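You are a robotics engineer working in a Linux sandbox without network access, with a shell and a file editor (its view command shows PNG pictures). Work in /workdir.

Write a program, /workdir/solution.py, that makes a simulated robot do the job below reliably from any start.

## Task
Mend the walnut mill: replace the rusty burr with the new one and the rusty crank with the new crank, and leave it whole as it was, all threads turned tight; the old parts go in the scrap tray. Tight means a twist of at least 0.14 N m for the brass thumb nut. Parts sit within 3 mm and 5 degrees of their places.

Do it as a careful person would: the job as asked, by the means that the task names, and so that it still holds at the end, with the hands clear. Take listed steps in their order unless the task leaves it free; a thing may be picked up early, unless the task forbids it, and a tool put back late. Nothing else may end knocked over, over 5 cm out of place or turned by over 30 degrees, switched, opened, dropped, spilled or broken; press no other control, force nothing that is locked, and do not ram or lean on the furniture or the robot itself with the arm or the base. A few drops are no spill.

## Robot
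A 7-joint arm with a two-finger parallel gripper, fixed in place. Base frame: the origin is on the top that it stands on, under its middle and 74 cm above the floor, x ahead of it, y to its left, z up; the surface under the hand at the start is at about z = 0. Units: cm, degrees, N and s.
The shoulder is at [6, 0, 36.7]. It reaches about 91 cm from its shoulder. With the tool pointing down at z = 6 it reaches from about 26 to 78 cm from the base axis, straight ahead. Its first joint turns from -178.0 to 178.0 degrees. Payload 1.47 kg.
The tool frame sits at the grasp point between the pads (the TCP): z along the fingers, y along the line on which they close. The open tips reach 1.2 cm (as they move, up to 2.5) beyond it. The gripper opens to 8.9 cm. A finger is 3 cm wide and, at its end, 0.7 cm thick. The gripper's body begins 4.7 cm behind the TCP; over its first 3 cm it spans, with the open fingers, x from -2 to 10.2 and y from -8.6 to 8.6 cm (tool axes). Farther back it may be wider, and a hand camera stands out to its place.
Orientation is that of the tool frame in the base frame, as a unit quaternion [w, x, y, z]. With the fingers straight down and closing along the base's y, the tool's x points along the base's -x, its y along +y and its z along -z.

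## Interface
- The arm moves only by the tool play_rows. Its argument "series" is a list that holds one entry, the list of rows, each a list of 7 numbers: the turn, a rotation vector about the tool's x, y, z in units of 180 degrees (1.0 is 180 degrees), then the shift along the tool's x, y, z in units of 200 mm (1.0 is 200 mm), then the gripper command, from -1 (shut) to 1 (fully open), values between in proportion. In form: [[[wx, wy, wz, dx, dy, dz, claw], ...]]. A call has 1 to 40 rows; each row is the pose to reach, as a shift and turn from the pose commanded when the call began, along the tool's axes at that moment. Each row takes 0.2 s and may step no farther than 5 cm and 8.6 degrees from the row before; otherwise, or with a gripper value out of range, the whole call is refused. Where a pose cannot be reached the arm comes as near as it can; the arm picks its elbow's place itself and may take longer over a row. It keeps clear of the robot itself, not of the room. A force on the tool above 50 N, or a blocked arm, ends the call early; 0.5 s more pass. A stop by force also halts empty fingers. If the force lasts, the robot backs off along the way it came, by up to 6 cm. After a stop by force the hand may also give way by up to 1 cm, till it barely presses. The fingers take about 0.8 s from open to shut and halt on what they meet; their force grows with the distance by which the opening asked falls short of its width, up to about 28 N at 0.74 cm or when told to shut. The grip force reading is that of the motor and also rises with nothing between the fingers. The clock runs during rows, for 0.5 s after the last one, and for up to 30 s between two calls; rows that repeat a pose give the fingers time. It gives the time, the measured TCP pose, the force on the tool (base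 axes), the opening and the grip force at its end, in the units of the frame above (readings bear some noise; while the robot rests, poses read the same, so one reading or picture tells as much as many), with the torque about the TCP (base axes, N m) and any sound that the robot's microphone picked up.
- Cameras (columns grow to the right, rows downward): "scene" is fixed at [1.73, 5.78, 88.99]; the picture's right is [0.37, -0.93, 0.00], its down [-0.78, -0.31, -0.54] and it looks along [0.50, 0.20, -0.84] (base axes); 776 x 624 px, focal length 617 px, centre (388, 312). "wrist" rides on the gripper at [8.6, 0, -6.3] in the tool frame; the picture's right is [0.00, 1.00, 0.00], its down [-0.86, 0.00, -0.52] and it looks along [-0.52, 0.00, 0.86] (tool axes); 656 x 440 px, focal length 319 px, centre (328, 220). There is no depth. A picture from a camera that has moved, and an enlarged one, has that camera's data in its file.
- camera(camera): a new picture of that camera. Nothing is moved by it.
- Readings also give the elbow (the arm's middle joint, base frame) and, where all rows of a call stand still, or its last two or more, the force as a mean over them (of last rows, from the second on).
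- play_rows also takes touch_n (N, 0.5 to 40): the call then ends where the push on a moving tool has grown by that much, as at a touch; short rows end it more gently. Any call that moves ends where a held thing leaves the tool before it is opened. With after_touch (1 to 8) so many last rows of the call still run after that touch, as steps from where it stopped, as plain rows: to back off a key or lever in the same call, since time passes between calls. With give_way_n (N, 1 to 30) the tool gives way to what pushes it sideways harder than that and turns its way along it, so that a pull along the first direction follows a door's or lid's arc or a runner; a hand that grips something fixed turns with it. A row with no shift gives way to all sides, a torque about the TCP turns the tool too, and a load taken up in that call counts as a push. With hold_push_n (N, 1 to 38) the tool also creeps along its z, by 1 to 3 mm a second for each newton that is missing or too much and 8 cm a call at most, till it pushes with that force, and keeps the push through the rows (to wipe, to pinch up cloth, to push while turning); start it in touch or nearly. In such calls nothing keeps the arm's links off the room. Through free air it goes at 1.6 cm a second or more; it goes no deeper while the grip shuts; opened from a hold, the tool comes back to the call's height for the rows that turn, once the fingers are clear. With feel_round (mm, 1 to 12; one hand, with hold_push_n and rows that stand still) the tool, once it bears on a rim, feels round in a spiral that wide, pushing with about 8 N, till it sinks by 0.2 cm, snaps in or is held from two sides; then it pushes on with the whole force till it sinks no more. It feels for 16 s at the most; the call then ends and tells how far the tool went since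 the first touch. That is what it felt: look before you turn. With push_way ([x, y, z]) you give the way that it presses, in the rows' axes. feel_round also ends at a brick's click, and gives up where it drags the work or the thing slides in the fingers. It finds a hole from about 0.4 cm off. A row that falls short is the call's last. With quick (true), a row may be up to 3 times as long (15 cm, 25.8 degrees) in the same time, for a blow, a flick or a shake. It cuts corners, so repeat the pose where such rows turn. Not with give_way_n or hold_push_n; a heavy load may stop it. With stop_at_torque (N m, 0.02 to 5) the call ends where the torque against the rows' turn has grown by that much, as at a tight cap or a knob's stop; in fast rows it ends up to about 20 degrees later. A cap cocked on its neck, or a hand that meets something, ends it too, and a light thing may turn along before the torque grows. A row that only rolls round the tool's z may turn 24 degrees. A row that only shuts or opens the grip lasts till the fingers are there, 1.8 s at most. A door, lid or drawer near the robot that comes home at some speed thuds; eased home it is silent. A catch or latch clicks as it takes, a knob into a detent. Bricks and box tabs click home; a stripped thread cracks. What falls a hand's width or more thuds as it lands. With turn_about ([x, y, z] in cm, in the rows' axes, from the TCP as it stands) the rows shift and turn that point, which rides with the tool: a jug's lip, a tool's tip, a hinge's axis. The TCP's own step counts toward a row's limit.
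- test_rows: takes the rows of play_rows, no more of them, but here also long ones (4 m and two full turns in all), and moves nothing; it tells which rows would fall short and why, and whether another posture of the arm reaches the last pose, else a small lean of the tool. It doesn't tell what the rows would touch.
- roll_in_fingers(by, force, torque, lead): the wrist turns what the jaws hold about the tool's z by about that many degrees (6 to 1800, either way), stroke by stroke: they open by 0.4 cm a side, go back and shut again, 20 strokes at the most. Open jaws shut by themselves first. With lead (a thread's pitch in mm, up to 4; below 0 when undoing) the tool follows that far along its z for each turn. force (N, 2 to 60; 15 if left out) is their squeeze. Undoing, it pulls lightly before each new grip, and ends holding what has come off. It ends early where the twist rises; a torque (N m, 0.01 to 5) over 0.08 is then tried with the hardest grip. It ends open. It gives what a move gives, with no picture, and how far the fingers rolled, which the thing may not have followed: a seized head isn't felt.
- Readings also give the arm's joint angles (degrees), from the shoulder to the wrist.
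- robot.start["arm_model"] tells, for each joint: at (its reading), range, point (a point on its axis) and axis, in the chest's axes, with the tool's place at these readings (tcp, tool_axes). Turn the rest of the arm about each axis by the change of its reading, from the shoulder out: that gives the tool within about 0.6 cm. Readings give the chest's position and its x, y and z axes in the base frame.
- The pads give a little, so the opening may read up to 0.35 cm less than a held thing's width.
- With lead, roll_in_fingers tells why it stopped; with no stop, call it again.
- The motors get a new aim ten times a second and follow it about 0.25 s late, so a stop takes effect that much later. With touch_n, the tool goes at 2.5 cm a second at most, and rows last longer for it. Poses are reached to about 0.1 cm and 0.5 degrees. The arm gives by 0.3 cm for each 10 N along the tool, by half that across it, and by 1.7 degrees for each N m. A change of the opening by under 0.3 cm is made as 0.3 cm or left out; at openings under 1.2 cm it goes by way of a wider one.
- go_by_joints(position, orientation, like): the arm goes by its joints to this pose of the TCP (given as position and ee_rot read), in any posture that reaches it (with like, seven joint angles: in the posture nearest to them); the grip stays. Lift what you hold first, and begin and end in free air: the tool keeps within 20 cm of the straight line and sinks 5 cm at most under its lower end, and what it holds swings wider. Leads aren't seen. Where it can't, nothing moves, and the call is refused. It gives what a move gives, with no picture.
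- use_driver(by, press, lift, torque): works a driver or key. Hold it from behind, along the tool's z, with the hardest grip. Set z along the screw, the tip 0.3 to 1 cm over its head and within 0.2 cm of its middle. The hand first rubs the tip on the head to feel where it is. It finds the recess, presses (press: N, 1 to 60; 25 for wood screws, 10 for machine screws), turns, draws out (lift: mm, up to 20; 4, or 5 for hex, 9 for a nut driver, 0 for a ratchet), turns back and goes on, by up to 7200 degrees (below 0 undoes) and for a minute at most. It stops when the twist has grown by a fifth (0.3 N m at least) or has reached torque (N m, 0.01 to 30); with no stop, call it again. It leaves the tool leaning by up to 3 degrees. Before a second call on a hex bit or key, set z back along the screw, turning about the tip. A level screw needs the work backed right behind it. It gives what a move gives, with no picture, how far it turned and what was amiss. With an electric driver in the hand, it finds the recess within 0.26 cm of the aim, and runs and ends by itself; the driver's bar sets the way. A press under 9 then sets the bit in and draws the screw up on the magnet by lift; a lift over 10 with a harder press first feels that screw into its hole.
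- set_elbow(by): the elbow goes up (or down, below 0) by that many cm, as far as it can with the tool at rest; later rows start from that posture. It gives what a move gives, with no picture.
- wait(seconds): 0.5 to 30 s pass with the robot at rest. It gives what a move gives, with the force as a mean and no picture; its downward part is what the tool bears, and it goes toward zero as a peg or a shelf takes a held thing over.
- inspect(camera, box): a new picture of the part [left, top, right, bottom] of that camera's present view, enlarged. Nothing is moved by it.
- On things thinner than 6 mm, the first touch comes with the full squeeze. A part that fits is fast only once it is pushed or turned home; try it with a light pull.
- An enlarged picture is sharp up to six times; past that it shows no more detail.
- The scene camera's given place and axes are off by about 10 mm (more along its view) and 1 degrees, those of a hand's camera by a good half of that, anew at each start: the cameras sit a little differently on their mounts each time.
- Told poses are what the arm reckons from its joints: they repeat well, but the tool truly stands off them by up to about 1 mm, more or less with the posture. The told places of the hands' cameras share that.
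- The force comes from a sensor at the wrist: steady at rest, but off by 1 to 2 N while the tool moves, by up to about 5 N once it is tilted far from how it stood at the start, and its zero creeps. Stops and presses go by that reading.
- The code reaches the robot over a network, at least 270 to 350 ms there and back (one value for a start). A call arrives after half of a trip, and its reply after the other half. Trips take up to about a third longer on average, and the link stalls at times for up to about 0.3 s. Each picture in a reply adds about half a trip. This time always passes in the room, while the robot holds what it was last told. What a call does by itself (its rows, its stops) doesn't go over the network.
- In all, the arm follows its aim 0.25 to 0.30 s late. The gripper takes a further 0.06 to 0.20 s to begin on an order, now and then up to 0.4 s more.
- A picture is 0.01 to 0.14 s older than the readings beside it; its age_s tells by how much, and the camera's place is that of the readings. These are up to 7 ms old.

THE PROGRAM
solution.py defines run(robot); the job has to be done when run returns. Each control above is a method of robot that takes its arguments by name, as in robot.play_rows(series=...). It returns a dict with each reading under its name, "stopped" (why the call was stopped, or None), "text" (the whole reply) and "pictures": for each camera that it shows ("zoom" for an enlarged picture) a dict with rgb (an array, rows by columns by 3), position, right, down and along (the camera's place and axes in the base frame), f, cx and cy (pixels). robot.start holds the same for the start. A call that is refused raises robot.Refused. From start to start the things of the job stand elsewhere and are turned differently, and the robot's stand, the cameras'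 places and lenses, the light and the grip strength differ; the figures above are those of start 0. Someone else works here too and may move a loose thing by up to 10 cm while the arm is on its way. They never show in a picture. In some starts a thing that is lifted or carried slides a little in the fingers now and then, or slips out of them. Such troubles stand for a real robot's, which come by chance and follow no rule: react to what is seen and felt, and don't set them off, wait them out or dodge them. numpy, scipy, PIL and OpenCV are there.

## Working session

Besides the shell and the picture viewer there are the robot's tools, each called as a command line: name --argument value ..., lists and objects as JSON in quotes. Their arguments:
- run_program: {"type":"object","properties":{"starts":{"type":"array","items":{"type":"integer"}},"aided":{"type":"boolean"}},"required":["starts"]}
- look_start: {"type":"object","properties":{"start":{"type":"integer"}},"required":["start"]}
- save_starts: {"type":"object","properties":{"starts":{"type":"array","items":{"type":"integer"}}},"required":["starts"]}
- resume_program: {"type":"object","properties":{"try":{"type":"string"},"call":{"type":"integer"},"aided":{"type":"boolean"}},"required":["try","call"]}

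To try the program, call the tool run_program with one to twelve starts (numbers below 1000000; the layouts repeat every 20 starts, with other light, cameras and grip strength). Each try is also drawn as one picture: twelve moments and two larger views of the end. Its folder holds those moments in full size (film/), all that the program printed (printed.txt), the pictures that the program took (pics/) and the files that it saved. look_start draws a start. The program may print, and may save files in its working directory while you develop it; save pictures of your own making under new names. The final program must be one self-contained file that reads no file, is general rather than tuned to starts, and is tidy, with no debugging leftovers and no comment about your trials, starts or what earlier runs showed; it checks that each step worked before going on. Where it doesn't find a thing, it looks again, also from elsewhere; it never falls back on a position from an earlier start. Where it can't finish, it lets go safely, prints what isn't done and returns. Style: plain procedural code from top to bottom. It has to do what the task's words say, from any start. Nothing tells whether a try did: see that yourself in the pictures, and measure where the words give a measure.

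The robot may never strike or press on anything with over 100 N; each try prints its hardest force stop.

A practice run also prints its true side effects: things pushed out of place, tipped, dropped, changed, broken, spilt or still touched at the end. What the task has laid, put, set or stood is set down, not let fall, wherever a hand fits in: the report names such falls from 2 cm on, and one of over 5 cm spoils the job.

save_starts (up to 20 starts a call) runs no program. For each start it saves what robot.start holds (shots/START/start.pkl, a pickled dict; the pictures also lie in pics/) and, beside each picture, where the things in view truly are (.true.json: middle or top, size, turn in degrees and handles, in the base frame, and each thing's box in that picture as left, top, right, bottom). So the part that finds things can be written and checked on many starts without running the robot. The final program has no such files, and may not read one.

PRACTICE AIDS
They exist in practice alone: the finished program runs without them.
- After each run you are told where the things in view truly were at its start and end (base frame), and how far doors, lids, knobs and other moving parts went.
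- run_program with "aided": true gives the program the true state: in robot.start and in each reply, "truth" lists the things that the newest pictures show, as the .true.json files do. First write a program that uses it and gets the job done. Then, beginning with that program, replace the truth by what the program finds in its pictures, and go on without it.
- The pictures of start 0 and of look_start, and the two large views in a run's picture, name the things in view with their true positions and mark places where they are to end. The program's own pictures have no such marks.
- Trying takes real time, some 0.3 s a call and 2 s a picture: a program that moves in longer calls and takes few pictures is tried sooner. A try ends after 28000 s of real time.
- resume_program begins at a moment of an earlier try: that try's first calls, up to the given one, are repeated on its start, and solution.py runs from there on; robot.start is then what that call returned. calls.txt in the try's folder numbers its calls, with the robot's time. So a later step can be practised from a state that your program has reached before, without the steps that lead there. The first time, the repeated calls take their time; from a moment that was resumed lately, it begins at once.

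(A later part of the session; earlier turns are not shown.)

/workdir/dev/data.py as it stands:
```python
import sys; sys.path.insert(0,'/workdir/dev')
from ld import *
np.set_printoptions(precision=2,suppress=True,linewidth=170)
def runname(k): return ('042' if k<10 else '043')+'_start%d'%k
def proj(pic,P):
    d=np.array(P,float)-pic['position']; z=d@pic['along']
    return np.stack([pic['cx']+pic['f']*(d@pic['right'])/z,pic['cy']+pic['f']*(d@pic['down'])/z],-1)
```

```bash
cd /workdir; cat dev/p2.py
```

```text
# ---------------------------------------------------------------- pictures

def view_of(picture, on_hand=True):
    image = np.log(cv2.GaussianBlur(np.asarray(picture["rgb"], np.float32), (0, 0), 0.7) + 6)
    return types.SimpleNamespace(
        image=image, on_hand=on_hand, origin=np.array(picture["position"], float), f=picture["f"],
        axes=np.array([picture["right"], picture["down"], picture["along"]], float).T,
        centre=np.array([picture["cx"], picture["cy"]], float) - 0.5)


def lens(view, mount=None):
    """The camera's place and axes, with the measured error of its mount taken out."""
    mount = (S.mount if mount is None else mount) * view.on_hand
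    return view.origin + view.axes @ mount[:3], view.axes @ spin(mount[3:], 1)


def project(view, points, mount=None):
    origin, axes = lens(view, mount)
    d = (points - origin) @ axes
    return view.centre + view.f * d[..., :2] / np.maximum(d[..., 2:], 0.1)


def sample(image, pixels):
    flat = pixels.reshape(-1, 2).astype(np.float32)
    rows = np.resize(flat, (len(flat) // 1024 + 1, 1024, 2))
    values = cv2.remap(image, rows, None, cv2.INTER_LINEAR, borderMode=cv2.BORDER_CONSTANT)
    return values.reshape(-1, *image.shape[2:])[:len(flat)].reshape(*pixels.shape[:-1], *image.shape[2:])


def ramp(x, low, high):
    return np.clip((x - low) / (high - low), 0, 1).astype(np.float32)


def tints(view):
    """Brightness, redness and blueness on a log scale."""
    r, g, b = np.moveaxis(view.image, -1, 0)
    return np.stack([g, r - g, b - g])


def measure_wood(views):
    """The bench is the commonest warm colour; every other colour is judged against it."""
    t = np.hstack([tints(v)[:, ::4, ::4].reshape(3, -1) for v in views])
    t = t[:, t[1] - t[2] > 0.2]
    t = t[:, t[0] > np.median(t[0]) - 0.1]
    S.wood = np.median(t, axis=1).astype(np.float32)


def stuff(view, kind):
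    """How much each pixel looks like the material, from 0 to 1."""
    light, red, blue = tints(view) - S.wood[:, None, None]
    if kind == "brass":
        return ramp(-blue, 0.15, 0.35) * ramp(-abs(red - 0.03), -0.25, -0.15)
    if kind == "steel":
        return ramp(blue - red, 0.12, 0.4) * ramp(light, -0.7, -0.3) * ramp(red, -0.45, -0.35)
    if kind == "rust":
        return ramp(red, 0.08, 0.2) * ramp(-red, -0.55, -0.42) * ramp(-light, 0.15, 0.35)
    if kind == "red":
        return ramp(red, 0.33, 0.45) * ramp(blue, 0.05, 0.15)
    if kind == "enamel":
        return ramp(blue - red, 0.1, 0.2) * ramp(-light, -0.25, -0.05)
    return ramp(-abs(red), -0.09, -0.05) * ramp(-abs(blue), -0.13, -0.08) * ramp(light, -0.9, -0.6)


# ---------------------------------------------------------------- finding things

def box(x, y, length, width):
    return (abs(x) < length / 2) & (abs(y) < width / 2)


def crank_shape(x, y):
    body = box(x, y, 2.8, 2.8) | box(x - 4.0, y, 5.4, 1.6)
    round_it = box(x, y, 4.6, 4.6) | box(x - 4.0, y, 5.4, 3.6)
    hole = box(x, y, 1.4, 1.4)
    return [(body & ~box(x, y, 1.6, 1.6), 1), (round_it & ~body, -1.3), (hole, -0.3)]


def ring_shape(inner, outer, clear):
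    def shape(x, y):
        r = np.hypot(x, y)
        return [((r >= inner) & (r < outer), 1), ((r > outer + 0.4) & (r < clear), -0.8), (r < inner - 0.1, -0.3)]
    return shape


def tray_shape(x, y):
    return [(box(x, y, 19, 14), 1), (box(x, y, 23, 18) & ~box(x, y, 19.5, 14.5), -0.7)]


def match(views, kind, shape, size, centre, span, cell, yaws=(0,)):
    """Scores a flat shape at every spot within span of centre and every yaw, over the best two views."""
    half, pad = int(span / cell), int(size / cell)
    x, y = np.meshgrid(*[np.arange(-half - pad, half + pad + 1) * cell] * 2, indexing="ij")
    spots = centre + np.stack([x, y, 0 * x], -1)
    maps = [sample(stuff(v, kind), project(v, spots)) for v in views]
    x, y = x[half:-half, half:-half], y[half:-half, half:-half]
    scores = []
    for yaw in yaws:
        c, s, _ = way(yaw)
        kernel = sum(weight * part / max(part.sum(), 1) for part, weight in shape(c * x + s * y, c * y - s * x))
        each = np.sort([cv2.matchTemplate(m, kernel.astype(np.float32), cv2.TM_CCORR) for m in maps], axis=0)
        scores.append(each[-2:].mean(0))
    return np.array(scores), spots[pad:-pad, pad:-pad]


def peaks(scores, spots, yaws=(0,), count=3):
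    """The best few (score, place, yaw), each at least 4 cm from the others."""
    best, found = scores.max(0), []
    for _ in range(count):
        i = np.unravel_index(best.argmax(), best.shape)
        found.append((float(best[i]), spots[i], float(yaws[scores[:, i[0], i[1]].argmax()])))
        best[np.linalg.norm(spots - spots[i], axis=-1) < 4] = -1
    return found


def find_nut_on_mill(views, centre):
    nut, spots = match(views, "brass", ring_shape(0.5, 1.45, 2.8), 3, at(centre, NUT_TOP), 45, 0.3)
    bowl, _ = match(views, "enamel", ring_shape(3.2, 5.2, 7.5), 8, at(centre, 12), 45, 0.3)
    return peaks(np.minimum(nut, 1.5 * bowl), spots)


def find_nut(views, centre, span, cell=0.3):
    return peaks(*match(views, "brass", ring_shape(0.5, 1.45, 2.8), 3, centre, span, cell))


def find_burr(views, centre, span, cell=0.2):
    return peaks(*match(views, "steel", ring_shape(0.5, 1.05, 2.2), 2.4, at(centre, 8.3), span, cell))


def find_crank(views, centre, span, cell=0.35, kind="steel"):
    yaws = np.arange(0, 360, 6)
    return peaks(*match(views, kind, crank_shape, 7.5, centre, span, cell, yaws), yaws)


def find_tray(views, centre, span):
    yaws = np.arange(0, 180, 3)
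    return peaks(*match(views, "red", tray_shape, 15, at(centre, 2.0), span, 0.5, yaws), yaws)


# ---------------------------------------------------------------- fitting edges

def circle(radius, z, count=40):
    normals = np.array([way(a) for a in np.arange(count) * 360 / count])
    return np.hstack([normals * radius + z * UP, normals])


def line(a, b, z, count=10):
    a, b = at(a, z), at(b, z)
    normal = np.cross(b - a, UP) / np.linalg.norm(b - a)
    return np.array([[*(a + (b - a) * t), *normal] for t in np.linspace(0.1, 0.9, count)])


def square(side, z, count=10):
    corners = [way(a) * side / np.sqrt(2) for a in range(45, 406, 90)]
    return np.vstack([line(a, b, z, count) for a, b in zip(corners, corners[1:])])


def crank_edges(hole=True):
    arm = [line([1.8, y], [6.0, y], -0.5, 14) for y in (-0.8, 0.8)]
    return np.vstack([square(2.8, 0), square(1.58, 0), *arm] if hole else arm)


def fit_edges(views, edges, p, R, slack, reach=(0.25, 0.12, 0.07), axes=None):
    """Moves a model's edges onto those in the views.

    slack is how far the pose may be off: three shifts and three turns, along the model's own axes
    unless others are given. Gives the pose and the share of the edge points that found an edge.
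    """
    slack, axes = np.array(slack, float), R if axes is None else axes

    def posed(x):
        return p + axes @ (x[:3] * slack[:3]), spin(axes @ (x[3:] * slack[3:]), 1) @ R

    def misses(x):
        q, Q = posed(x)
        points = q + edges[:, :3] @ Q.T
        return np.concatenate([((project(v, points) - hit) * normal).sum(1) * weight for v, hit, normal, weight in seen])

    x = np.zeros(6)
    for width in reach:
        q, Q = posed(x)
        points, normals = q + edges[:, :3] @ Q.T, edges[:, 3:] @ Q.T
        tangents = np.cross(Q[:, 2], normals)
        seen = []
        for v in views:
            here = project(v, points)
            along = project(v, points + 0.02 * tangents) - here
            normal = along[:, ::-1] * [1, -1] / np.linalg.norm(along, axis=1, keepdims=True)
            scale = v.f / np.linalg.norm(q - lens(v)[0])
            steps = np.arange(-width - 0.04, width + 0.041, 0.01)
            pixels = here[:, None] + normal[:, None] * steps[:, None] * scale
            profile = np.mean([sample(v.image, pixels + k * along[:, None]) for k in (-2, -1, 0, 1, 2)], axis=0)
            slope = np.linalg.norm(ndimage.gaussian_filter1d(profile, 2.0, axis=1, order=1), axis=2)[:, 4:-4] * 5
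            best = (slope * np.exp(-0.5 * (steps[4:-4] / width) ** 2)).argmax(1)
            within = np.all((here > 3) & (here < np.array(v.image.shape[1::-1]) - 4), axis=1)
            weight = ramp(slope[np.arange(len(best)), best], 0.03, 0.12) * within
            seen.append((v, here + normal * steps[4:-4][best, None] * scale, normal, weight / scale))
        x = optimize.least_squares(lambda x: np.r_[misses(x), x * width / 8], x, loss="cauchy", f_scale=width / 3).x
    strong = np.concatenate([s[3] > 0.3 * s[3].max() for s in seen])
    return (*posed(x), float(np.mean(strong & (abs(misses(x)) < 0.04))))


def find_hole(view, p, radius):
    """The middle of the round hole near p."""
    x, y = np.meshgrid(*[np.arange(-0.8, 0.81, 0.04)] * 2)
    spots = p + np.stack([x.ravel(), y.ravel(), 0 * x.ravel()], -1)
    rim = circle(radius, 0, 24)
    outside, inside = (sample(view.image, project(view, spots[:, None] + rim[:, :3] + k * rim[:, 3:])) for k in (0.08, -0.08))
    return spots[np.minimum(np.linalg.norm(outside - inside, axis=2), 0.5).mean(1).argmax()]


def fit_nut(view, guess, span=1.6, slack=0):
    """The middle of the nut's top face, seen from above."""
    score, p, _ = peaks(*match([view], "brass", ring_shape(0.5, 1.45, 2.4), 2.5, guess, span, 0.08), count=1)[0]
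    p, _, share = fit_edges([view], circle(0.43, 0), find_hole(view, p, 0.43), np.eye(3), [0.3, 0.3, slack, 0, 0, 0], (0.1, 0.07))
    return p, share * (score > 0.3)


def calibrate(views, guess):
    """Finds the hand camera's mounting error and the spindle's place from views of the nut."""
    for _ in range(2):
        fits = [(v, *fit_nut(v, guess, slack=0.5)) for v in views]
        marks = [(v, project(v, p)) for v, p, share in fits if share > 0.5]
        if len(marks) < 6:
            return None

        def misses(x):
            nut = at(x[6:], NUT_TOP)
            off = [(project(v, nut, x[:6]) - mark) * np.linalg.norm(nut - v.origin) / v.f for v, mark in marks]
            return np.r_[np.ravel(off), x[:6] * 0.03 / 0.5]

        x = optimize.least_squares(misses, np.r_[S.mount, guess[:2]]).x
        x = optimize.least_squares(misses, x, loss="soft_l1", f_scale=0.05).x
        S.mount, guess = x[:6], at(x[6:], NUT_TOP)
    S.dbg = misses(x)[:-6], [f[2] for f in fits]
    return guess if np.median(abs(misses(x))) < 0.08 else None


def crank_direction(views, nut):
    """The yaw of the rusty crank on the mill."""
    yaws = np.arange(0, 360, 2)
    arm = np.array([[r, y, 0] for r in np.arange(2.4, 6.6, 0.3) for y in (-0.6, 0, 0.6)])
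    spots = at(nut, SHOULDER_TOP + 0.6) + np.array([arm @ spin(UP, yaw).T for yaw in yaws])
    score = np.mean([sample(stuff(v, "rust"), project(v, spots)).mean(1) for v in views], axis=0)
    R = spin(UP, yaws[ndimage.gaussian_filter1d(score, 1.5, mode="wrap").argmax()])
    _, R, share = fit_edges(views, crank_edges(hole=False), at(nut, SHOULDER_TOP + 1.1), R, [0, 0.05, 0, 0, 0, 10])
    return bearing(R[:, 0]), min(share, 2 * score.max())


def contrast(views, edges, poses, width):
    """How sharp the views are across a model's edges, for each of the poses."""
    points = np.array([p + edges[:, :3] @ R.T for p, R in poses])
    normals = np.array([edges[:, 3:] @ R.T for _, R in poses])
    total = 0
    for v in views:
        across = np.array([sample(v.image, project(v, points + k * width * normals)) for k in (-1, -0.5, 0, 0.5, 1)])
        total = total + np.minimum(np.linalg.norm(np.diff(across, axis=0), axis=-1).sum(0), 0.4).mean(1)
    return total / len(views)


def burr_edges(view, p, R):
    """The edges of the burr's top, and the half of its shoulder that faces the camera."""
    shoulder = circle(1.1, -0.9)
    return np.vstack([circle(0.475, 0), square(1.4, 0), shoulder[shoulder[:, 3:] @ (R.T @ (view.origin - p)) > 0]])


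def square_yaw(views, p, R=np.eye(3)):
    yaws = np.arange(0, 90, 0.5)
    score = contrast(views, square(1.4, 0, 20), [(p, R @ spin(UP, yaw)) for yaw in yaws], 0.04)
    return float(yaws[ndimage.gaussian_filter1d(score, 3, mode="wrap").argmax()])


def fit_burr(view, guess, span=1.2):
    """The middle of the burr's top face and the yaw of its square."""
    _, p, _ = peaks(*match([view], "steel", ring_shape(0.5, 1.05, 2.0), 2.1, guess - 0.3 * UP, span, 0.06), count=1)[0]
    p = find_hole(view, at(p, guess[2]), 0.475)
    R = spin(UP, square_yaw([view], p))
    p, R, share = fit_edges([view], burr_edges(view, p, R), p, R, [0.3, 0.3, 0, 0, 0, 3], (0.1, 0.06))
    return p, bearing(R[:, 0]), share


def fit_crank(views, guess, yaw, span=1.2):
    """The middle of the hub's top face and the yaw of the arm."""
    yaws = yaw + np.arange(-12, 13, 2)
    _, p, yaw = peaks(*match(views[-1:], "steel", crank_shape, 7.5, guess - 0.2 * UP, span, 0.1, yaws), yaws, 1)[0]
    p, R, share = fit_edges(views, crank_edges(), at(p, guess[2]), spin(UP, yaw), [0.5, 0.5, 0, 0, 0, 5])
    return p, bearing(R[:, 0]), share


# ---------------------------------------------------------------- free room

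def ray(view, pixels):
    origin, axes = lens(view)
    d = np.c_[(pixels - view.centre) / view.f, np.ones(len(pixels))] @ axes.T
    return origin, d / np.linalg.norm(d, axis=1, keepdims=True)


def surface_points(views):
    """Points in space that two views agree on."""
    sift, points = cv2.SIFT_create(1500), [np.zeros((0, 3))]
    marks = [sift.detectAndCompute(np.clip(np.exp(v.image[..., 1] - S.wood[0]) * 130, 0, 255).astype(np.uint8), None)
             for v in views]
    for i, j in itertools.combinations(range(len(views)), 2):
        if min(len(marks[i][0]), len(marks[j][0])) < 2 or np.linalg.norm(views[i].origin - views[j].origin) < 8:
            continue
        pairs = [m for m, n in cv2.BFMatcher().knnMatch(marks[i][1], marks[j][1], k=2) if m.distance < 0.8 * n.distance]
        a, u = ray(views[i], np.array([marks[i][0][m.queryIdx].pt for m in pairs]).reshape(-1, 2))
        b, v = ray(views[j], np.array([marks[j][0][m.trainIdx].pt for m in pairs]).reshape(-1, 2))
        n = np.cross(u, v)
        size = np.maximum((n * n).sum(1), 1e-9)
        reach = (np.cross(b - a, v) * n).sum(1) / size
        points.append((a + u * reach[:, None])[(abs(n @ (b - a)) < 0.25 * np.sqrt(size)) & (size > 0.02)])
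    return np.vstack(points)


def leaning_board(points):
    """The plane z = ax + by + c of a large sloping face, such as a leaflet's, and the points on it."""
    points = points[(points[:, 2] > 2) & (points[:, 2] < 32)]
    rows, best = np.c_[points[:, :2], np.ones(len(points))], np.zeros(len(points), bool)
    for three in np.random.default_rng(0).integers(0, max(len(points), 1), (400 * (len(points) > 30), 3)):
        plane = np.linalg.lstsq(rows[three], points[three, 2], rcond=None)[0]
        on = abs(rows @ plane - points[:, 2]) < 0.7
        if on.sum() > best.sum() and 0.4 < np.hypot(*plane[:2]) < 4:
            best = on
    if best.sum() < 30:
        return None, None
    return np.linalg.lstsq(rows[best], points[best, 2], rcond=None)[0], points[best]


def map_room(views, known):
    """Maps the distance to whatever stands round the mill, apart from the known things.

    A line of sight that ends on bare bench runs through free room.
    """
    S.corner = np.round(at(S.mill, 0)) - [60, 60, 0]
    cells = S.corner + np.moveaxis(np.mgrid[:121, :121, :30], 0, -1)
    free, seen = np.zeros((2, *cells.shape[:3]), bool)
    for v in views:
        patches, _ = ndimage.label(ndimage.binary_opening(ndimage.binary_closing(stuff(v, "wood") > 0.5, iterations=2), iterations=3))
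        bench = (patches > 0) & (np.bincount(patches.ravel())[patches] > 2500)
        values = sample(np.where(bench, 2, 1).astype(np.float32), project(v, cells))
        free |= values > 1.9
        seen |= values > 0.9
    ground = cells[:, :, 0]
    standing = ndimage.binary_opening(~free[..., 0] & (post_distance(ground, known) > 1.5), np.ones((3, 3)))
    heights = ((seen & ~free) * np.arange(1, 31)).max(2) * ndimage.binary_dilation(standing) + 0.0
    heights[standing] = np.maximum(heights[standing], 1)
    heights[np.linalg.norm(ground, axis=-1) < 27] = np.minimum(heights, 10)[np.linalg.norm(ground, axis=-1) < 27]
    plane, on_it = leaning_board(surface_points(views))
    if plane is not None:
        near = spatial.cKDTree(on_it[:, :2]).query(ground[..., :2])[0] < 14
        heights[near] = np.minimum(heights, np.maximum(ground[..., :2] @ plane[:2] + plane[2] + 0.5, 1))[near]
    S.dbg = heights, plane, on_it
    S.room = ndimage.distance_transform_edt(np.arange(60) >= heights[..., None])


def post_distance(points, posts):
    """The distance to the nearest of some upright cylinders, each given as x, y, radius and top."""
    posts = np.reshape(posts, (-1, 4))
    beside = np.linalg.norm(points[..., None, :2] - posts[:, :2], axis=-1) - posts[:, 2]
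    return np.hypot(np.maximum(beside, 0), np.maximum(points[..., None, 2] - posts[:, 3], 0)).min(-1, initial=99)


def posts_of(name):
    """A rough outline of a known thing where it stands now."""
    p, yaw = S.places[name]
    if name == "mill":
        base = [(x, y, 2.0, 1.6) for x in (-4.6, -2, 2, 4.6) for y in (-3.1, 0, 3.1)]
        local = [(0, 0, 5.5, 12.7), (0, 0, 1.5, 16.3), (0, -4.8, 1.9, 5.5), *base]
    elif name == "tray":
        local = [(x, y, 0.7, 2.9) for x in np.linspace(-9.2, 9.2, 15) for y in np.linspace(-6.7, 6.7, 11)
                 if abs(x) > 9 or abs(y) > 6.5]
    elif "crank" in name:
        local = [(0, 0, 1.9, p[2]), (3, 0, 1.3, p[2]), (5.5, 0, 1.3, p[2]), (8.4, 0, 1.3, p[2] + 3.4)]
    elif "burr" in name:
        local = [(0, 0, 1.1, p[2]), (0, 0, 2.2, p[2] - 5)]
    else:
        local = [(0, 0, 1.5, p[2])]
    return [(*(p + spin(UP, yaw) @ [x, y, 0])[:2], radius, top) for x, y, radius, top in local]


def room_at(points, ignore=()):
    """The distance from each point to the nearest thing on the bench."""
    mapped = ndimage.map_coordinates(S.room, np.moveaxis(points - S.corner, -1, 0), order=1, mode="nearest") - 0.5
    return np.minimum(mapped, post_distance(points, [c for name in S.places if name not in ignore for c in posts_of(name)]))


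def hand_points(gap):
    """Points on the outside of the fingers, their links, the camera, the body and the wrist, in the tool frame."""
    half, tip = gap / 2, tip_length(gap)
    blocks = [((-1.5, 1.5), (half, half + 0.9), (tip, tip - 1.2)), ((-1.6, 1.6), (half, half + 2.0), (0, -2.5)),
              ((-2, 2), (0, 5.9 + 0.31 * gap), (-4.4, -8)), ((4, 10.3), (0, 4.8), (-4.7, -10)),
              ((-6.1, -2), (0, 3.5), (-6.5, -12)), ((-3.8, 3.8), (0, 5.4), (-5, -19)), ((-5.5, 5.5), (0, 5.5), (-19, -31))]
    points = np.array([p for block in blocks for p in itertools.product(
        *[np.linspace(a, b, int(abs(b - a) / 2.2) + 2) for a, b in block])])
    return np.vstack([points, points * [1, -1, 1]])
```

```bash
cd /workdir; sed -n 1,330p dev/p3.py
```

```text
# ---------------------------------------------------------------- looking and travelling

def snap(camera="wrist"):
    return view_of(S.robot.camera(camera=camera)["pictures"][camera], camera == "wrist")


def zoom(point, radius):
    """An enlarged picture from the hand camera of what lies within radius of a point."""
    p, R = pose_of(S.reply)
    eye = types.SimpleNamespace(**{**vars(S.eye), "origin": p + R @ S.eye.origin, "axes": R @ S.eye.axes})
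    size = np.array(eye.image.shape[1::-1])
    half = size * np.clip(eye.f * radius / np.linalg.norm(point - eye.origin) / size[1], 1 / 12, 0.5) * 1.15
    middle = np.clip(project(eye, point), np.minimum(half, size / 2), np.maximum(size - half, size / 2))
    corners = np.clip([middle - half, middle + half], 0, size).round().astype(int)
    return view_of(S.robot.inspect(camera="wrist", box=corners.ravel().tolist())["pictures"]["zoom"])


def kind_of(name):
    return name.split()[-1]


def held_points():
    """Points on the outside of the held part, in the tool frame."""
    if not S.held:
        return np.zeros((0, 3))
    rings = {"nut": [(0, 1.5, -1.9)], "burr": [(0, 2.2, -8.7), (0, 1.6, -4.5)],
             "crank": [(0, 1.9, -1.1), (4.2, 0.9, -1.1), (KNOB, 1.2, -1.1)]}[kind_of(S.held.name)]
    local = np.vstack([circle(radius, z, 8)[:, :3] + [x, 0, 0] for x, radius, z in rings])
    return S.held.offset + local @ S.held.turn.T


def ease(p, R, gap, ignore=()):
    """The least of the hand's distance from other things and the arm's reach to spare."""
    margin = reach_margin(p, R)
    return margin if margin < 0 else min(1 + margin, room_at(p + hand_points(gap) @ R.T, ignore).min())


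def go(p, R):
    """Takes the hand up, across and down to a pose, as low as leaves room for it and what it holds."""
    body = np.vstack([hand_points(max(S.gap, S.reply["finger_gap"])), held_points()])
    low = held_points() @ S.R.T
    floor = 2.5 - low[:, 2].min(initial=-2.5)
    options = [(a, b) for a in [S.p[2], *np.arange(S.p[2] + 4, 48, 4)] for b in [p[2], *np.arange(p[2] + 4, 48, 4)]
               if min(a, b) >= min(floor, p[2], 30) or apart(p, S.p) < 1]
    best = None
    for a, b in sorted(options, key=lambda o: sum(o) + 0.1 * abs(o[0] - o[1])):
        poses = [(at(S.p, a), S.R)] + arc((at(S.p, a), S.R), (at(p, b), R))
        room = min(2.5 + 2 * reach_margin(*pose) for pose in poses[1:])
        if best is None or room > best[0]:
            room = min(room, room_at(np.array([q + body @ Q.T for q, Q in poses[::2] + poses[-1:]])).min())
        if best is None or room > best[0]:
            best = room, a, poses[1:]
        if room >= 2.5:
            break
    _, a, poses = best
    rise = [(at(S.p, z), S.R) for z in np.arange(S.p[2] + 2, a + 0.1, 2)]
    top = poses[-1][0][2]
    sink = [(at(p, z), R) for z in np.arange(top - 2, p[2] - 0.1, -2)]
    play(rise + rise[-1:] + poses + poses[-1:] * bool(sink) + sink)
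    if S.reply["stopped"] or np.linalg.norm(pose_of(S.reply)[0] - p) > 1:
        raise Trouble("the arm did not get where it was sent")
    raise_elbow()


def survey(centre, azimuth):
    """Pictures from six places high above the bench."""
    views = []
    for out, across, pitch in [(-8, 0, 22), (-8, 16, 22), (12, 16, 34), (12, 0, 34), (12, -16, 34), (-8, -16, 22)]:
        swing(centre + out * way(azimuth) + across * way(azimuth + 90), hand(azimuth, pitch))
        views.append(snap())
    return views


def on_bench(found, least):
    """Those finds that are good enough and lie on open bench."""
    return [f for f in found if f[0] > least and room_at(at(f[1], 1.5)[None], ignore=list(S.places))[0] > 0]


def search(name, views, centre, span):
    """Where a loose part might be in the views, best first."""
    centre = at(centre, HEIGHT[kind_of(name)])
    if name == "nut":
        return on_bench(find_nut(views, centre, span), 0.4)
    if name == "new burr":
        return [f for f in on_bench(find_burr(views, centre, span), 0.45) if apart(f[1], S.mill) > 7]
    return on_bench(find_crank(views, centre - 0.3 * UP, span), 0.35)


def look_closely(name):
    """Measures a loose part where it is believed to be; tells whether it is there."""
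    p, yaw = S.places[name]
    if name == "nut":
        found, share = fit_nut(zoom(p, 3.2), p)
    elif name == "new burr":
        found, yaw, share = fit_burr(zoom(p, 2.6), p)
    else:
        found, yaw, share = fit_crank([zoom(p + 2.5 * way(yaw), 5.5)], p, yaw)
    note("look", name, found, yaw, share)
    if share > 0.7:
        S.places[name] = at(found, p[2]), yaw
    return share > 0.7


def find_again(name):
    """Looks for a part that is not where it was, first from here and then from above."""
    p = S.places[name][0]
    found = search(name, [snap()], p, 16)
    if not found:
        go(S.lookout, hand(S.azimuth, 31))
        found = search(name, survey(S.lookout, S.azimuth), S.mill, 50)
    if not found:
        raise Trouble(f"the {name} is nowhere to be seen")
    S.places[name] = at(found[0][1], p[2]), found[0][2]


# ---------------------------------------------------------------- handling parts

def grip_pose(name, grip, place=None):
    """The hand's pose for a grip, given as the spot on the part, the hand's yaw on it and its pitch."""
    p, yaw = place or S.places[name]
    spot, turn, pitch = grip
    along, depth, back = {"nut": (0, 1.0, 2.0), "shaft": (0, 1.7, 1.7), "hub sides": (0, 0.35, 1.95),
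                          "hub ends": (0, 0, 2.03), "knob": (KNOB, -1.9, 1.3)}[spot]
    R = hand(turn + (yaw if "crank" in name else 0), pitch)
    return p + along * way(yaw) - depth * UP - back * R[:, 2], R


OPENING = {"nut": 4.2, "shaft": 3.6, "hub sides": 4.0, "hub ends": 3.6, "knob": 3.8}
WIDTH = {"nut": 2.9, "shaft": 2.15, "hub sides": 2.8, "hub ends": 2.8, "knob": 2.35}


def grip_worth(name, grip, ignore=()):
    p, R = grip_pose(name, grip)
    room = ease(p, R, OPENING[grip[0]], (name, *ignore))
    return min(room, 2.5) - 0.02 * abs(grip[2]) - 0.002 * abs(polar(p, R)[3])


def all_round(spot, pitches):
    return [(spot, turn, pitch) for turn in range(0, 360, 15) for pitch in pitches]


def touch(z, force=3, step=0.15):
    """Goes down slowly, at most to z; tells whether something stopped it."""
    return bool(move(at(S.p, z), step=step, touch_n=force)["stopped"])


def take_hold(name, spot, p, Q):
    """Shuts the fingers on a part whose pose is known."""
    gap = fingers(0, hold=2)
    if abs(gap - WIDTH[spot]) > 0.3:
        fingers(OPENING[spot])
        return False
    q, R = pose_of(S.reply)
    offset = R.T @ (p - q)
    pinched = R.T @ (p + Q[:, 0] * KNOB * (spot == "knob") - q)
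    S.held = types.SimpleNamespace(name=name, spot=spot, width=gap, seen=None, offset=offset - [0, pinched[1], 0], turn=R.T @ Q)
    S.places.pop(name, None)
    return True


def let_go():
    held, S.held = S.held, None
    fingers(OPENING[held.spot], hold=1)


def held_pose():
    p, R = pose_of(S.reply)
    return p + R @ S.held.offset, R @ S.held.turn


def carrying(p, Q):
    """The hand's pose that gives the held part this pose."""
    R = Q @ S.held.turn.T
    return p - R @ S.held.offset, R


def see_held():
    """Looks whether the part has slid in the fingers since the last look, and follows it if so."""
    held, kind = S.held, kind_of(S.held.name)
    q, R = pose_of(S.reply)
    offset, turn = held.seen or (held.offset, held.turn)
    p, Q = q + R @ offset, R @ turn
    view = zoom(p + 1.2 * Q[:, 0] * (kind == "crank"), 3.2 if kind == "crank" else 2.2)
    edges = {"nut": np.vstack([circle(0.43, 0), circle(1.47, 0)]), "burr": burr_edges(view, p, Q), "crank": crank_edges()}[kind]
    slides = [(p + x * R[:, 0] + z * R[:, 2], spin(R[:, 1], tilt) @ Q)
              for x in np.arange(-0.6, 0.61, 0.1) for z in np.arange(-0.5, 0.81, 0.1) for tilt in (0, -5, 5, -10, 10)]
    start = slides[contrast([view], edges, slides, 0.08).argmax()]
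    found, F, share = fit_edges([view], edges, *start, [0.5, 0.1, 0.5, 0.5, 8, 3], (0.12, 0.07, 0.05), axes=R)
    shift, turned = R.T @ (found - p), R.T @ F @ turn.T
    note("held", held.name, shift, Rotation.from_matrix(turned).as_rotvec(degrees=True), share)
    if share < 0.5:
        return
    slid = np.linalg.norm(shift) > 0.1 or np.degrees(Rotation.from_matrix(turned).magnitude()) > 1.5
    if held.seen and slid:
        held.offset, held.turn = held.offset + shift, turned @ held.turn
    if slid or not held.seen:
        held.seen = R.T @ (found - q), R.T @ F


def pick_up(name, grips):
    """Picks a loose part off the bench with the best of the grips; False where none of them fits."""
    for _ in range(5):
        grip = max(grips, key=lambda g: grip_worth(name, g))
        note("grip", name, grip, grip_worth(name, grip))
        if grip_worth(name, grip) < 0.3:
            return False
        S.gap = OPENING[grip[0]]
        planned, R = grip_pose(name, grip)
        go(planned + 13 * UP, R)
        if not look_closely(name):
            find_again(name)
            continue
        p, R = grip_pose(name, grip)
        move(p + 3.5 * UP, R, step=2.5)
        if not look_closely(name) or apart(grip_pose(name, grip)[0], p) > 0.5:
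            move(S.p + 10 * UP)
            continue
        p, R = grip_pose(name, grip)
        move(p + 3.0 * UP, R)
        if grip[0] == "hub ends":
            down = touch(p[2] - 0.5, force=2, step=0.12) and abs(S.p[2] - p[2]) < 0.35
            move(at(p, S.reply["position"][2] + 0.08))
        else:
            down = not touch(p[2], force=4, step=0.3)
        top, yaw = S.places[name]
        if down and take_hold(name, grip[0], top, spin(UP, bearing(R[:, 0]) if name == "nut" else yaw)):
            see_held()
            move(S.p + 2 * UP, step=0.5)
            return True
        move(S.p + 10 * UP, step=2)
    raise Trouble(f"could not take hold of the {name}")


def set_down(top, yaw):
    """Lowers the held part until it rests with its top face here, and lets go."""
    name = S.held.name
    p, R = carrying(top, spin(UP, yaw))
    if apart(p, S.p) > 0.5 or S.p[2] < p[2] + 2:
        go(p + 4 * UP, R)
    move(p + 1.8 * UP, R, step=2)
    if not touch(p[2] - 1.0):
        raise Trouble(f"the {name} met nothing to rest on")
    move(at(S.p, S.reply["position"][2] + 0.05))
    S.places[name] = at(held_pose()[0], top[2]), yaw
    let_go()
    move(S.p + 5 * UP, step=1.5)


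def free_spot(grips, height):
    """A place and yaw on the open bench near the mill, to put the held part and to take it again from."""
    name, options = S.held.name, []
    for radius, angle, yaw in itertools.product((14, 18, 23), range(0, 360, 20), range(0, 360, 30)):
        top = at(S.mill + radius * way(angle), height)
        p, R = carrying(top, spin(UP, yaw))
        if reach_margin(p, R) > 1.5 and 24 < apart(top, SHOULDER) < 62 and not in_tray(top, -3):
            room = room_at(p + held_points() @ R.T).min()
            options.append((min(room, 7) / 2 - 0.03 * apart(p, S.p) - 0.002 * abs(polar(p, R)[3]), top, yaw))
    best = None
    for score, top, yaw in sorted(options, key=lambda o: -o[0])[:80]:
        again = max([ease(*grip_pose(name, g, (top, yaw)), OPENING[g[0]]) for g in grips], default=3)
        room = min(ease(*carrying(top, spin(UP, yaw)), OPENING[S.held.spot]), again, 3)
        if room > 1 and (best is None or score + room > best[0]):
            best = score + room, top, yaw
    if best is None:
        raise Trouble(f"no free spot for the {name}")
    return best[1:]


def in_tray(p, margin):
    middle, yaw = S.places["tray"]
    x, y, _ = (p - middle) @ spin(UP, yaw)
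    return abs(x) < 9.2 - margin and abs(y) < 6.7 - margin


def tray_spots(name):
    """Places and yaws for a part inside the tray, clear of its walls and of what it holds."""
    middle, tray_yaw = S.places["tray"]
    for x, y in itertools.product(np.arange(-6, 6.1, 1.5), np.arange(-3.6, 3.7, 1.2)):
        top = at(middle + spin(UP, tray_yaw) @ [x, y, 0], 0.4 + HEIGHT[kind_of(name)])
        for yaw in tray_yaw + np.arange(0, 360, 15):
            if "crank" not in name:
                room = room_at(at(top, 1)[None], [name])[0] - 2.2
                if room > 1:
                    yield top, yaw, min(room, 2.5)
            elif in_tray(top, 3.0) and in_tray(top + KNOB * way(yaw), 2.6):
                aside = abs(np.cross(way(yaw), middle - top)[2])
                yield top, yaw, min(aside, 3.3) * 0.7


def best_in_tray(name, offset, turn, spot):
    """The easiest of the tray's spots for a part held this way."""
    options = []
    for top, yaw, score in tray_spots(name):
        R = spin(UP, yaw) @ turn.T
        p = top - R @ offset
        options.append((score + min(reach_margin(p, R), 2.5) - 0.002 * abs(polar(p, R)[3]), top, yaw, p, R))
    options = sorted(options, key=lambda o: -o[0])[:25]
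    return max([(score + 2 * min(ease(p, R, OPENING[spot], [name]) - 1, 0.5), top, yaw)
                for score, top, yaw, p, R in options], key=lambda o: o[0], default=(-99, None, None))


def check_tray():
    """Looks whether the tray still stands where it did, and follows it if not."""
    middle, yaw = S.places["tray"]
    view = snap()
    x, y = np.meshgrid(*[np.arange(-25, 25, 0.5)] * 2)
    pixels = project(view, at(middle, 2) + np.stack([x, y, 0 * x], -1) @ spin(UP, yaw).T)
    red, wood = sample(stuff(view, "red"), pixels), sample(stuff(view, "wood"), pixels)
    misplaced = red[~box(x, y, 22, 17)].sum() + wood[box(x, y, 16.5, 11.5)].sum()
    note("tray", misplaced / 4, red.sum() / 4)
    if misplaced < 30 and red.sum() > 150:
        return True
    go(S.lookout, hand(S.azimuth, 31))
    score, middle, yaw = find_tray(survey(S.lookout, S.azimuth), middle, 25)[0]
    if score < 0.5:
        raise Trouble("the scrap tray is nowhere to be seen")
    S.places["tray"] = middle, yaw
    return False


def scrap():
    """Sets the held part down in the tray."""
    for _ in range(3):
        _, top, yaw = best_in_tray(S.held.name, S.held.offset, S.held.turn, S.held.spot)
        if top is None:
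            break
        p, R = carrying(top, spin(UP, yaw))
        go(at(p, max(p[2] + 5, 14)), R)
```

```bash
cd /workdir; sed -n 331,700p dev/p3.py; cat dev/dbg2.py; cat dev/off.py; cat dev/ld.py
```

```text
        if check_tray():
            return set_down(top, yaw)
    raise Trouble(f"found no room in the tray for the {S.held.name}")


def take_off_mill(name, grips, Q):
    """Takes a part off the spindle with a grip that also reaches into the tray."""
    top, _ = S.places[name]

    def worth(grip):
        p, R = grip_pose(name, grip)
        here = grip_worth(name, grip, ["mill"])
        frame = Q if "crank" in name else spin(UP, grip[1])
        return -99 if here < 0.3 else here + best_in_tray(name, R.T @ (top - p), R.T @ frame, grip[0])[0]

    grip = max(grips, key=worth)
    note("grip", name, grip, worth(grip))
    p, R = grip_pose(name, grip)
    S.gap = OPENING[grip[0]]
    go(at(p, 21), R)
    move(p + 2.5 * UP, step=2)
    if touch(p[2], force=4, step=0.3) or not take_hold(name, grip[0], top, Q if "crank" in name else spin(UP, grip[1])):
        raise Trouble(f"could not take hold of the {name}")
    clear = p[2] + SPINDLE_TOP + 1.5 - (top[2] - HEIGHT[kind_of(name)])
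    move(at(S.p, p[2] + 1.5), step=0.3)
    move(at(S.p, clear), step=1.0)


def lower_onto(axis, yaw, rim, seat, offsets):
    """Lowers the held part over the spindle until its underside is down from the rim on its seat.

    Each offset is one try. A tall part is tilted to shift its foot, since the place of its top is known.
    """
    height = HEIGHT[kind_of(S.held.name)]
    for offset in offsets:
        see_held()
        top, Q = at(axis, rim + height), spin(UP, yaw)
        offset = spin(UP, bearing(S.R[:, 0])) @ offset
        p, R = carrying(top, spin(np.cross(offset, UP), np.degrees(1 / height)) @ Q) if height > 5 else carrying(top + offset, Q)
        move(p + 0.35 * UP, R, step=0.5, hold=1)
        stopped = touch(p[2] - 0.7, step=0.1)
        if not stopped and height > 5:
            move(R=carrying(top, Q)[1] if np.linalg.norm(offset) < 0.01 else R)
            stopped = touch(p[2] - (rim - seat) + 0.8, force=8, step=0.4)
        if not stopped:
            touch(p[2] - (rim - seat) - 0.6, step=0.12)
        under = held_pose()[0][2] - height
        note("lowered", offset, under - seat, held_pose()[0] - axis, S.reply["force"])
        if under < seat + 0.3:
            return
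        move(at(S.p, max(S.p[2], p[2]) + 0.5), step=0.5)
    raise Trouble(f"the {S.held.name} does not go down onto its seat")


def round_about(step, rings):
    """No offset at first, and then ever wider rings of them."""
    return [np.zeros(3)] * 2 + [step * ring * way(360 * k / (6 * ring)) for ring in range(1, rings + 1) for k in range(6 * ring)]


# ---------------------------------------------------------------- the nut

def stroke(angle, per_row=24, **options):
    """Turns the hand about the spindle, following the thread while it holds the nut."""
    n = int(np.ceil(abs(angle) / per_row))
    rise = PITCH * angle / 360 * (S.gap == 0)
    return play([(at(S.mill, S.p[2] + rise * k / n), spin(UP, angle * k / n) @ S.R) for k in range(1, n + 1)], **options)


def on_thread():
    """Pulls lightly at the nut and tells whether the thread holds it."""
    z = S.p[2]
    before = move(hold=2)["mean force"][2]
    after = move(at(S.p, z + 0.35), step=0.12, hold=3)["mean force"][2]
    note("pull", before, after)
    if after - before < -1.5 or after < S.weightless - 2.5:
        move(at(S.p, z))
        return True
    return False


def remove_nut():
    S.gap = OPENING["nut"]
    go(at(S.mill, 21), hand(bearing(S.mill - SHOULDER) - 145))
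    move(at(S.mill, NUT_TOP + 3.2))
    if touch(NUT_TOP + 1.0, force=4, step=0.3):
        raise Trouble("the fingers do not get round the nut")
    S.weightless = move(hold=3)["mean force"][2]
    for count in range(14):
        if not take_hold("nut", "nut", at(S.mill, S.p[2] - 1.0), spin(UP, bearing(S.R[:, 0]))):
            raise Trouble("could not take hold of the nut")
        stroke(290)
        if count >= 3 and not on_thread():
            move(S.p + 2 * UP, step=0.5)
            S.places["rusty crank"] = at(S.mill, SHOULDER_TOP + 1.1), S.yaw
            return set_down(*free_spot([], HEIGHT["nut"]))
        let_go()
        stroke(-290)
    raise Trouble("the nut does not come off")


def twist():
    """The twist that the hand puts on the nut, at rest."""
    return move(hold=2)["moment"][2] - S.untwisted


def fit_the_nut():
    if not pick_up("nut", all_round("nut", [0])):
        raise Trouble("the nut lies where the hand cannot get at it")
    outward = bearing(S.mill - SHOULDER)
    go(*carrying(at(S.mill, SPINDLE_TOP + 1.9 + 2), spin(UP, outward + 145)))
    S.weightless = move(hold=3)["mean force"][2]
    S.untwisted = S.reply["moment"][2]
    see_held()
    p, R = carrying(at(S.mill, SPINDLE_TOP + 1.9), spin(UP, outward + 145))
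    move(p + 0.6 * UP, R, step=0.5, hold=1)
    touch(p[2] - 0.7, step=0.1)
    note("nut touches", held_pose()[0] - at(S.mill, SPINDLE_TOP + 1.9), S.reply["force"])
    move(at(S.p, S.reply["position"][2] - 0.08))
    stroke(-290, 12)
    if not on_thread():
        raise Trouble("the nut does not take the thread")
    for _ in range(14):
        top = held_pose()[0]
        let_go()
        back = outward + 145 - bearing(S.R[:, 0])
        move(at(S.mill, top[2] + 1.0), hand(bearing(S.R[:, 0])))
        stroke(back % 360 if back % 360 < 330 else wrap(back))
        take_hold("nut", "nut", top, spin(UP, outward + 145))
        stroke(-290, 12, stop_at_torque=0.16)
        note("stroke", S.reply["stopped"], twist(), S.reply["force"], S.reply["position"])
        if twist() > 0.18:
            let_go()
            move(S.p + 5 * UP, step=1.5)
            return
    raise Trouble("the nut does not get tight")


# ---------------------------------------------------------------- the steps

def look_round():
    """Finds the mill, the tray and the new parts, and maps the free room."""
    scene = view_of(S.robot.start["pictures"]["scene"], on_hand=False)
    aim = scene.origin + scene.axes[:, 2] * (12 - scene.origin[2]) / scene.axes[2, 2]
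    S.azimuth = bearing(aim - SHOULDER)
    S.lookout = at(SHOULDER + np.clip(apart(aim, SHOULDER), 36, 44) * way(S.azimuth), 45)
    unfold(S.lookout, hand(S.azimuth, 31))
    views = survey(S.lookout, S.azimuth)
    measure_wood(views)
    score, guess, _ = find_nut_on_mill(views, S.lookout)[0]
    if score < 0.3:
        raise Trouble("the mill is nowhere to be seen")
    outward, close = bearing(guess - SHOULDER), []
    swing(at(guess, 38), hand(outward))
    for z, turn, aside in [(32, 0, 0), (32, 0, 10), (32, 0, -10), (32, 120, 0), (22, 120, 0), (22, 0, 0), (22, -120, 0), (32, -120, 0)]:
        swing(at(guess, z) + aside * way(outward + 90), hand(outward + turn))
        close.append(zoom(guess, 3.0 if z < 25 else 4.2))
        if z > 25 and not aside:
            views.append(snap())
    S.mill = calibrate(close, guess)
    if S.mill is None:
        raise Trouble("the nut on the mill cannot be made out")
    S.yaw, _ = crank_direction(views[6:] + close, S.mill)
    _, middle, yaw = find_tray(views, S.mill, 50)[0]
    S.places = {"mill": (S.mill, S.yaw), "tray": (middle, yaw)}
    known = [(*S.mill[:2], 9, 1)] + [(*(middle + a * way(yaw))[:2], 9, 1) for a in (-4, 0, 4)]
    map_room(views, known)
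    for name in ("new burr", "new crank"):
        _, p, yaw = search(name, views, S.mill, 50)[0]
        S.places[name] = at(p, HEIGHT[kind_of(name)]), yaw
    map_room(views, known + posts_of("new crank"))
    S.places["rusty crank"] = at(S.mill, SHOULDER_TOP + 1.1), S.yaw
    note("survey", S.mount, S.places)


def remove_crank():
    go(at(S.mill, 27), hand(S.yaw + 180 * (abs(wrap(S.yaw - bearing(S.mill - SHOULDER))) > 90)))
    yaw, share = crank_direction([zoom(at(S.mill + 3 * way(S.yaw), 14), 6)], S.mill - 0.5 * UP)
    note("old crank", yaw, share)
    S.places["rusty crank"] = at(S.mill + 0.1 * way(yaw), 14.55), yaw
    grips = [("hub sides", turn, pitch) for turn in (0, 180) for pitch in (0, 10, -10, 20, -20, 30)]
    take_off_mill("rusty crank", grips, spin(UP, yaw) @ spin([0, 1, 0], SAG))
    scrap()


def remove_burr():
    S.places["rusty burr"] = at(S.mill, BURR_TOP), 0
    outward = bearing(S.mill - SHOULDER)
    take_off_mill("rusty burr", [("shaft", outward, pitch) for pitch in (0, 12, -12, 24, -20)], None)
    scrap()


def fit_the_burr():
    if not pick_up("new burr", all_round("shaft", [0, 10, -10, 20, -20])):
        raise Trouble("the new burr stands where the hand cannot get at it")
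    seated = at(S.mill, BURR_TOP)
    yaws = S.yaw + 2 + np.arange(0, 360, 90)
    yaw = min(yaws, key=lambda y: abs(polar(*carrying(seated, spin(UP, y)))[3]))
    go(*carrying(at(S.mill, SPINDLE_TOP + 8.7 + 1.5), spin(UP, yaw)))
    lower_onto(S.mill, yaw, SPINDLE_TOP, BURR_TOP - 8.7, round_about(0.25, 2))
    move(at(S.p, S.reply["position"][2] + 0.05))
    let_go()
    move(at(S.p, 20), step=1.5)
    views = []
    for turn in (-90, 90):
        go(at(S.mill, 20), hand(S.yaw + turn))
        views.append(zoom(seated, 2.2))
    edges = np.vstack([circle(1.1, -0.9), square(1.4, 0)])
    p, R, share = fit_edges(views, edges, seated, spin(UP, square_yaw(views, seated)), [0.2, 0.2, 0.3, 0, 0, 3], (0.15, 0.08, 0.05))
    S.square = p, S.yaw + wrap(bearing(R[:, 0]) - S.yaw, 90)
    note("burr seated", p - seated, S.square[1] - S.yaw, share)


def fit_the_crank():
    ends = [("hub ends", turn, 0) for turn in (90, -90)]
    if not pick_up("new crank", ends):
        if not pick_up("new crank", all_round("knob", [0, 10, -10, 20, -20])):
            raise Trouble("the new crank lies where the hand cannot get at it")
        set_down(*free_spot(ends, HEIGHT["crank"]))
        pick_up("new crank", ends)
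    middle, yaw = S.square
    go(*carrying(at(middle, SPINDLE_TOP + 1.1 + 1.5), spin(UP, yaw)))
    lower_onto(middle, yaw, BURR_TOP, SHOULDER_TOP, round_about(0.1, 2))
    hub = at(held_pose()[0], SHOULDER_TOP + 1.1)
    pivot = at(hub + 1.1 * way(yaw), SHOULDER_TOP)
    offset, turn = S.held.offset, S.held.turn

    def hanging(tilt, out, up):
        Q = spin(UP, yaw) @ spin([0, 1, 0], tilt)
        R = Q @ turn.T
        return pivot + Q @ [out - 1.1, 0, 1.1] + up * UP - R @ offset, R

    play([hanging(0, 0, 0), hanging(4, 0, 0)] + [hanging(SAG, -0.2, 0)] * 4)
    let_go()
    move(*hanging(SAG, 0, -0.25), step=0.1, hold=1)
    move(*hanging(SAG, 0.4, -0.25), step=0.1, hold=3)
    move(*hanging(SAG, 0.4, 0.4), step=0.05, hold=3)
    move(S.p + 4 * UP, step=0.5)
    Q = spin(UP, yaw) @ spin([0, 1, 0], SAG)
    p, R, share = fit_edges([zoom(hub + 2.5 * way(yaw), 5)], crank_edges(), hub + 0.2 * UP, Q, [0.3, 0.3, 0.3, 3, 5, 5])
    note("crank hangs", p - hub, Rotation.from_matrix(R).as_euler("ZYX", degrees=True), share)
    S.places["new crank"] = hub, yaw


def check_whole():
    go(at(S.mill, 26), hand(bearing(S.mill - SHOULDER)))
    hub = at(S.mill, SHOULDER_TOP + 1.1)
    view = zoom(hub + 3 * way(S.yaw), 6)
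    yaws = S.yaw + np.arange(-20, 20.1, 1)
    yaw = yaws[contrast([view], crank_edges(hole=False), [(hub, spin(UP, y)) for y in yaws], 0.08).argmax()]
    note("end yaw", yaw - S.yaw)
    move(S.p + 10 * UP)


def run(robot):
    S.robot, S.reply, S.held, S.gap, S.mount = robot, robot.start, None, 8.9, np.zeros(6)
    S.p, S.R = pose_of(robot.start)
    S.eye = view_of(robot.start["pictures"]["wrist"])
    S.eye.origin, S.eye.axes = S.R.T @ (S.eye.origin - S.p), S.R.T @ S.eye.axes
    for step in (look_round, remove_nut, remove_crank, remove_burr, fit_the_burr, fit_the_crank, fit_the_nut, check_whole):
        note("STEP", step.__name__)
        try:
            step()
        except Trouble as trouble:
            print("Not done:", step.__name__, trouble)
            snap()
            snap("scene")
            return


import pickle, copy, sys, traceback
np.set_printoptions(precision=2,suppress=True,linewidth=250)
LOG=[]; TXT=open('log.txt','w'); NCALL=[0]; TRUTH={}
def fmt(a): return '%.2f'%a if isinstance(a,(float,np.floating)) else str(a)
def note(*a):
    print('%d t%.0f'%(NCALL[0],S.reply.get('time_s',0)),*[fmt(x) for x in a],file=TXT,flush=True)
    if a[0]=='STEP': save()
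def save():
    pickle.dump(LOG,open('log.pkl','wb'))
class Proxy:
    def __init__(s,r): s.r=r; s.start=r.start; s.Refused=r.Refused
    def __getattr__(s,n):
        def call(**k):
            out=getattr(s.r,n)(**k); NCALL[0]+=1
            who=[f.name for f in traceback.extract_stack()[-6:-1]]
            if n in('camera','inspect'):
                pic=list(out['pictures'].values())[0]; p,R=pose_of(S.reply)
                LOG.append(dict(name=who[-2],who=who,call=NCALL[0],pic={k:v for k,v in pic.items() if k!='rgb'},png=cv2.imencode('.png',np.asarray(pic['rgb']))[1],truth=out.get('truth'),p=p,R=R,gap=S.reply['finger_gap'],mount=S.mount.copy(),held=copy.deepcopy(vars(S.held)) if S.held else None,wood=getattr(S,'wood',None),places=copy.deepcopy(getattr(S,'places',None))))
                for t in out.get('truth') or []:
                    o=TRUTH.get(t['name']); key=lambda t:(t.get('centre') or t.get('top'),t['yaw'],t.get('tilt'))
                    if o and key(o)!=key(t): print('      T',NCALL[0],t['name'],*key(t),file=TXT,flush=True)
                    TRUTH[t['name']]=t
            else:
                p,R=pose_of(out) if 'position' in out else (0,np.eye(3))
                print(NCALL[0],n,'/'.join(who[-4:-1]),'t',out.get('time_s'),p,Rotation.from_matrix(R@np.diag([1,-1,-1])).as_euler('ZYX',degrees=True).round(1),'F',out.get('force'),'M',out.get('moment'),'gap',out.get('finger_gap'),np.round(out.get('joint angles',[])).astype(int).tolist(),out['stopped'] or '',file=MOV,flush=True)
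                if out['stopped'] and not any(w in out['stopped'] for w in('as was asked','torque')): note('STOPPED',out['stopped'])
            return out
        return call
MOV=open('moves.txt','w')
_run=run
def run(robot):
    try: _run(Proxy(robot))
    finally: save()
from data import *
import time
NUT_TOP=16.3; SHOULDER_TOP=13.3
exec(open('/workdir/dev/p1.py').read()); exec(open('/workdir/dev/p2.py').read())
def setup(k):
    L=load(runname(k)); T=truths(L)
    for e in L: e['v']=view_of(e['pic'],e['name']!='scene')
    S.mount=np.zeros(6)
    rows=[e['v'] for e in L if e['name']=='row']
    measure_wood(rows)
    return L,T,rows
def V(L,*names): return [e['v'] for e in L if e['name'] in names]
def overlay(e,items,crop=None,size=330):
    im=e['pic']['rgb'].copy(); v=e['v']; allu=[]
    for edges,p,R,col in items: allu.append(project(v,p+edges[:,:3]@R.T))
    U=np.vstack(allu); c=(U.max(0)+U.min(0))/2; h=(U.max(0)-U.min(0)).max()*0.65
    k=size/(2*h); A=np.array([[k,0,-k*(c[0]-h)],[0,k,-k*(c[1]-h)]])
    im=cv2.warpAffine(im,A,(size,size),flags=cv2.INTER_CUBIC)
    for u,(_,_,_,col) in zip(allu,items):
        for x in u: cv2.circle(im,tuple(int(round(a)) for a in A@[x[0],x[1],1]),1,col,-1)
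    return im
def world(k):
    L,T,rows=setup(k); S.mount,nut=pickle.load(open('/workdir/dev/mounts.pkl','rb'))[k]; S.mill=nut; y=T['rusty crank']['yaw']; t=T['new crank']
    S.places={'mill':(nut,y),'tray':(np.array(T['scrap']['top']),T['scrap']['yaw']),'new burr':(at(T['new burr']['centre'],8.7),T['new burr']['yaw']),'new crank':(at(t['centre']-4.05*way(t['yaw']),1.1),t['yaw'])}
    known=[c for n in S.places for c in posts_of(n)]+[(*S.places['tray'][0][:2],7,3),(*nut[:2],8,3)]+[(*(S.places['tray'][0]+a*way(S.places['tray'][1]))[:2],8,3) for a in(-4,4)]
    map_room(V(L,'row','millfull'),known)
    return L,T
def runlog(run):
    L=load(run)
    for e in L: e['v']=view_of(e['pic'],e['pic']['f']>0 and abs(e['pic']['position'][2]-89)>8)
    S.mount=L[-1]['mount']; S.wood=L[-1]['wood']
    return L
def true(e,name):
    return ([t for t in e['truth'] or [] if t['name']==name] or [None])[0]
import pickle,cv2,numpy as np,sys,glob
sys.path.insert(0,'/workdir/dev')
from mont import montage
def load(run):
    L=pickle.load(open(f'/workdir/runs/{run}/log.pkl','rb'))
    for e in L:
        e['pic']['rgb']=cv2.imdecode(e['png'],1)
        for k in ('position','right','down','along'): e['pic'][k]=np.array(e['pic'][k],float)
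    return L
def truths(L):
    T={}
    for e in L:
        for t in e['truth'] or []: T.setdefault(t['name'],t)
    return T
if __name__=='__main__':
    cols,scale,names=int(sys.argv[1]),float(sys.argv[2]),sys.argv[3].split(',')
    ims=[];lab=[]
    for r in sys.argv[4:]:
        r=r.rstrip('/').split('/')[-1]
        for e in load(r):
            if e['name'] in names: ims.append(e['pic']['rgb']); lab.append(r+' '+e['name'])
    montage(ims,'/workdir/dev/m1.png',cols,scale,lab)
```

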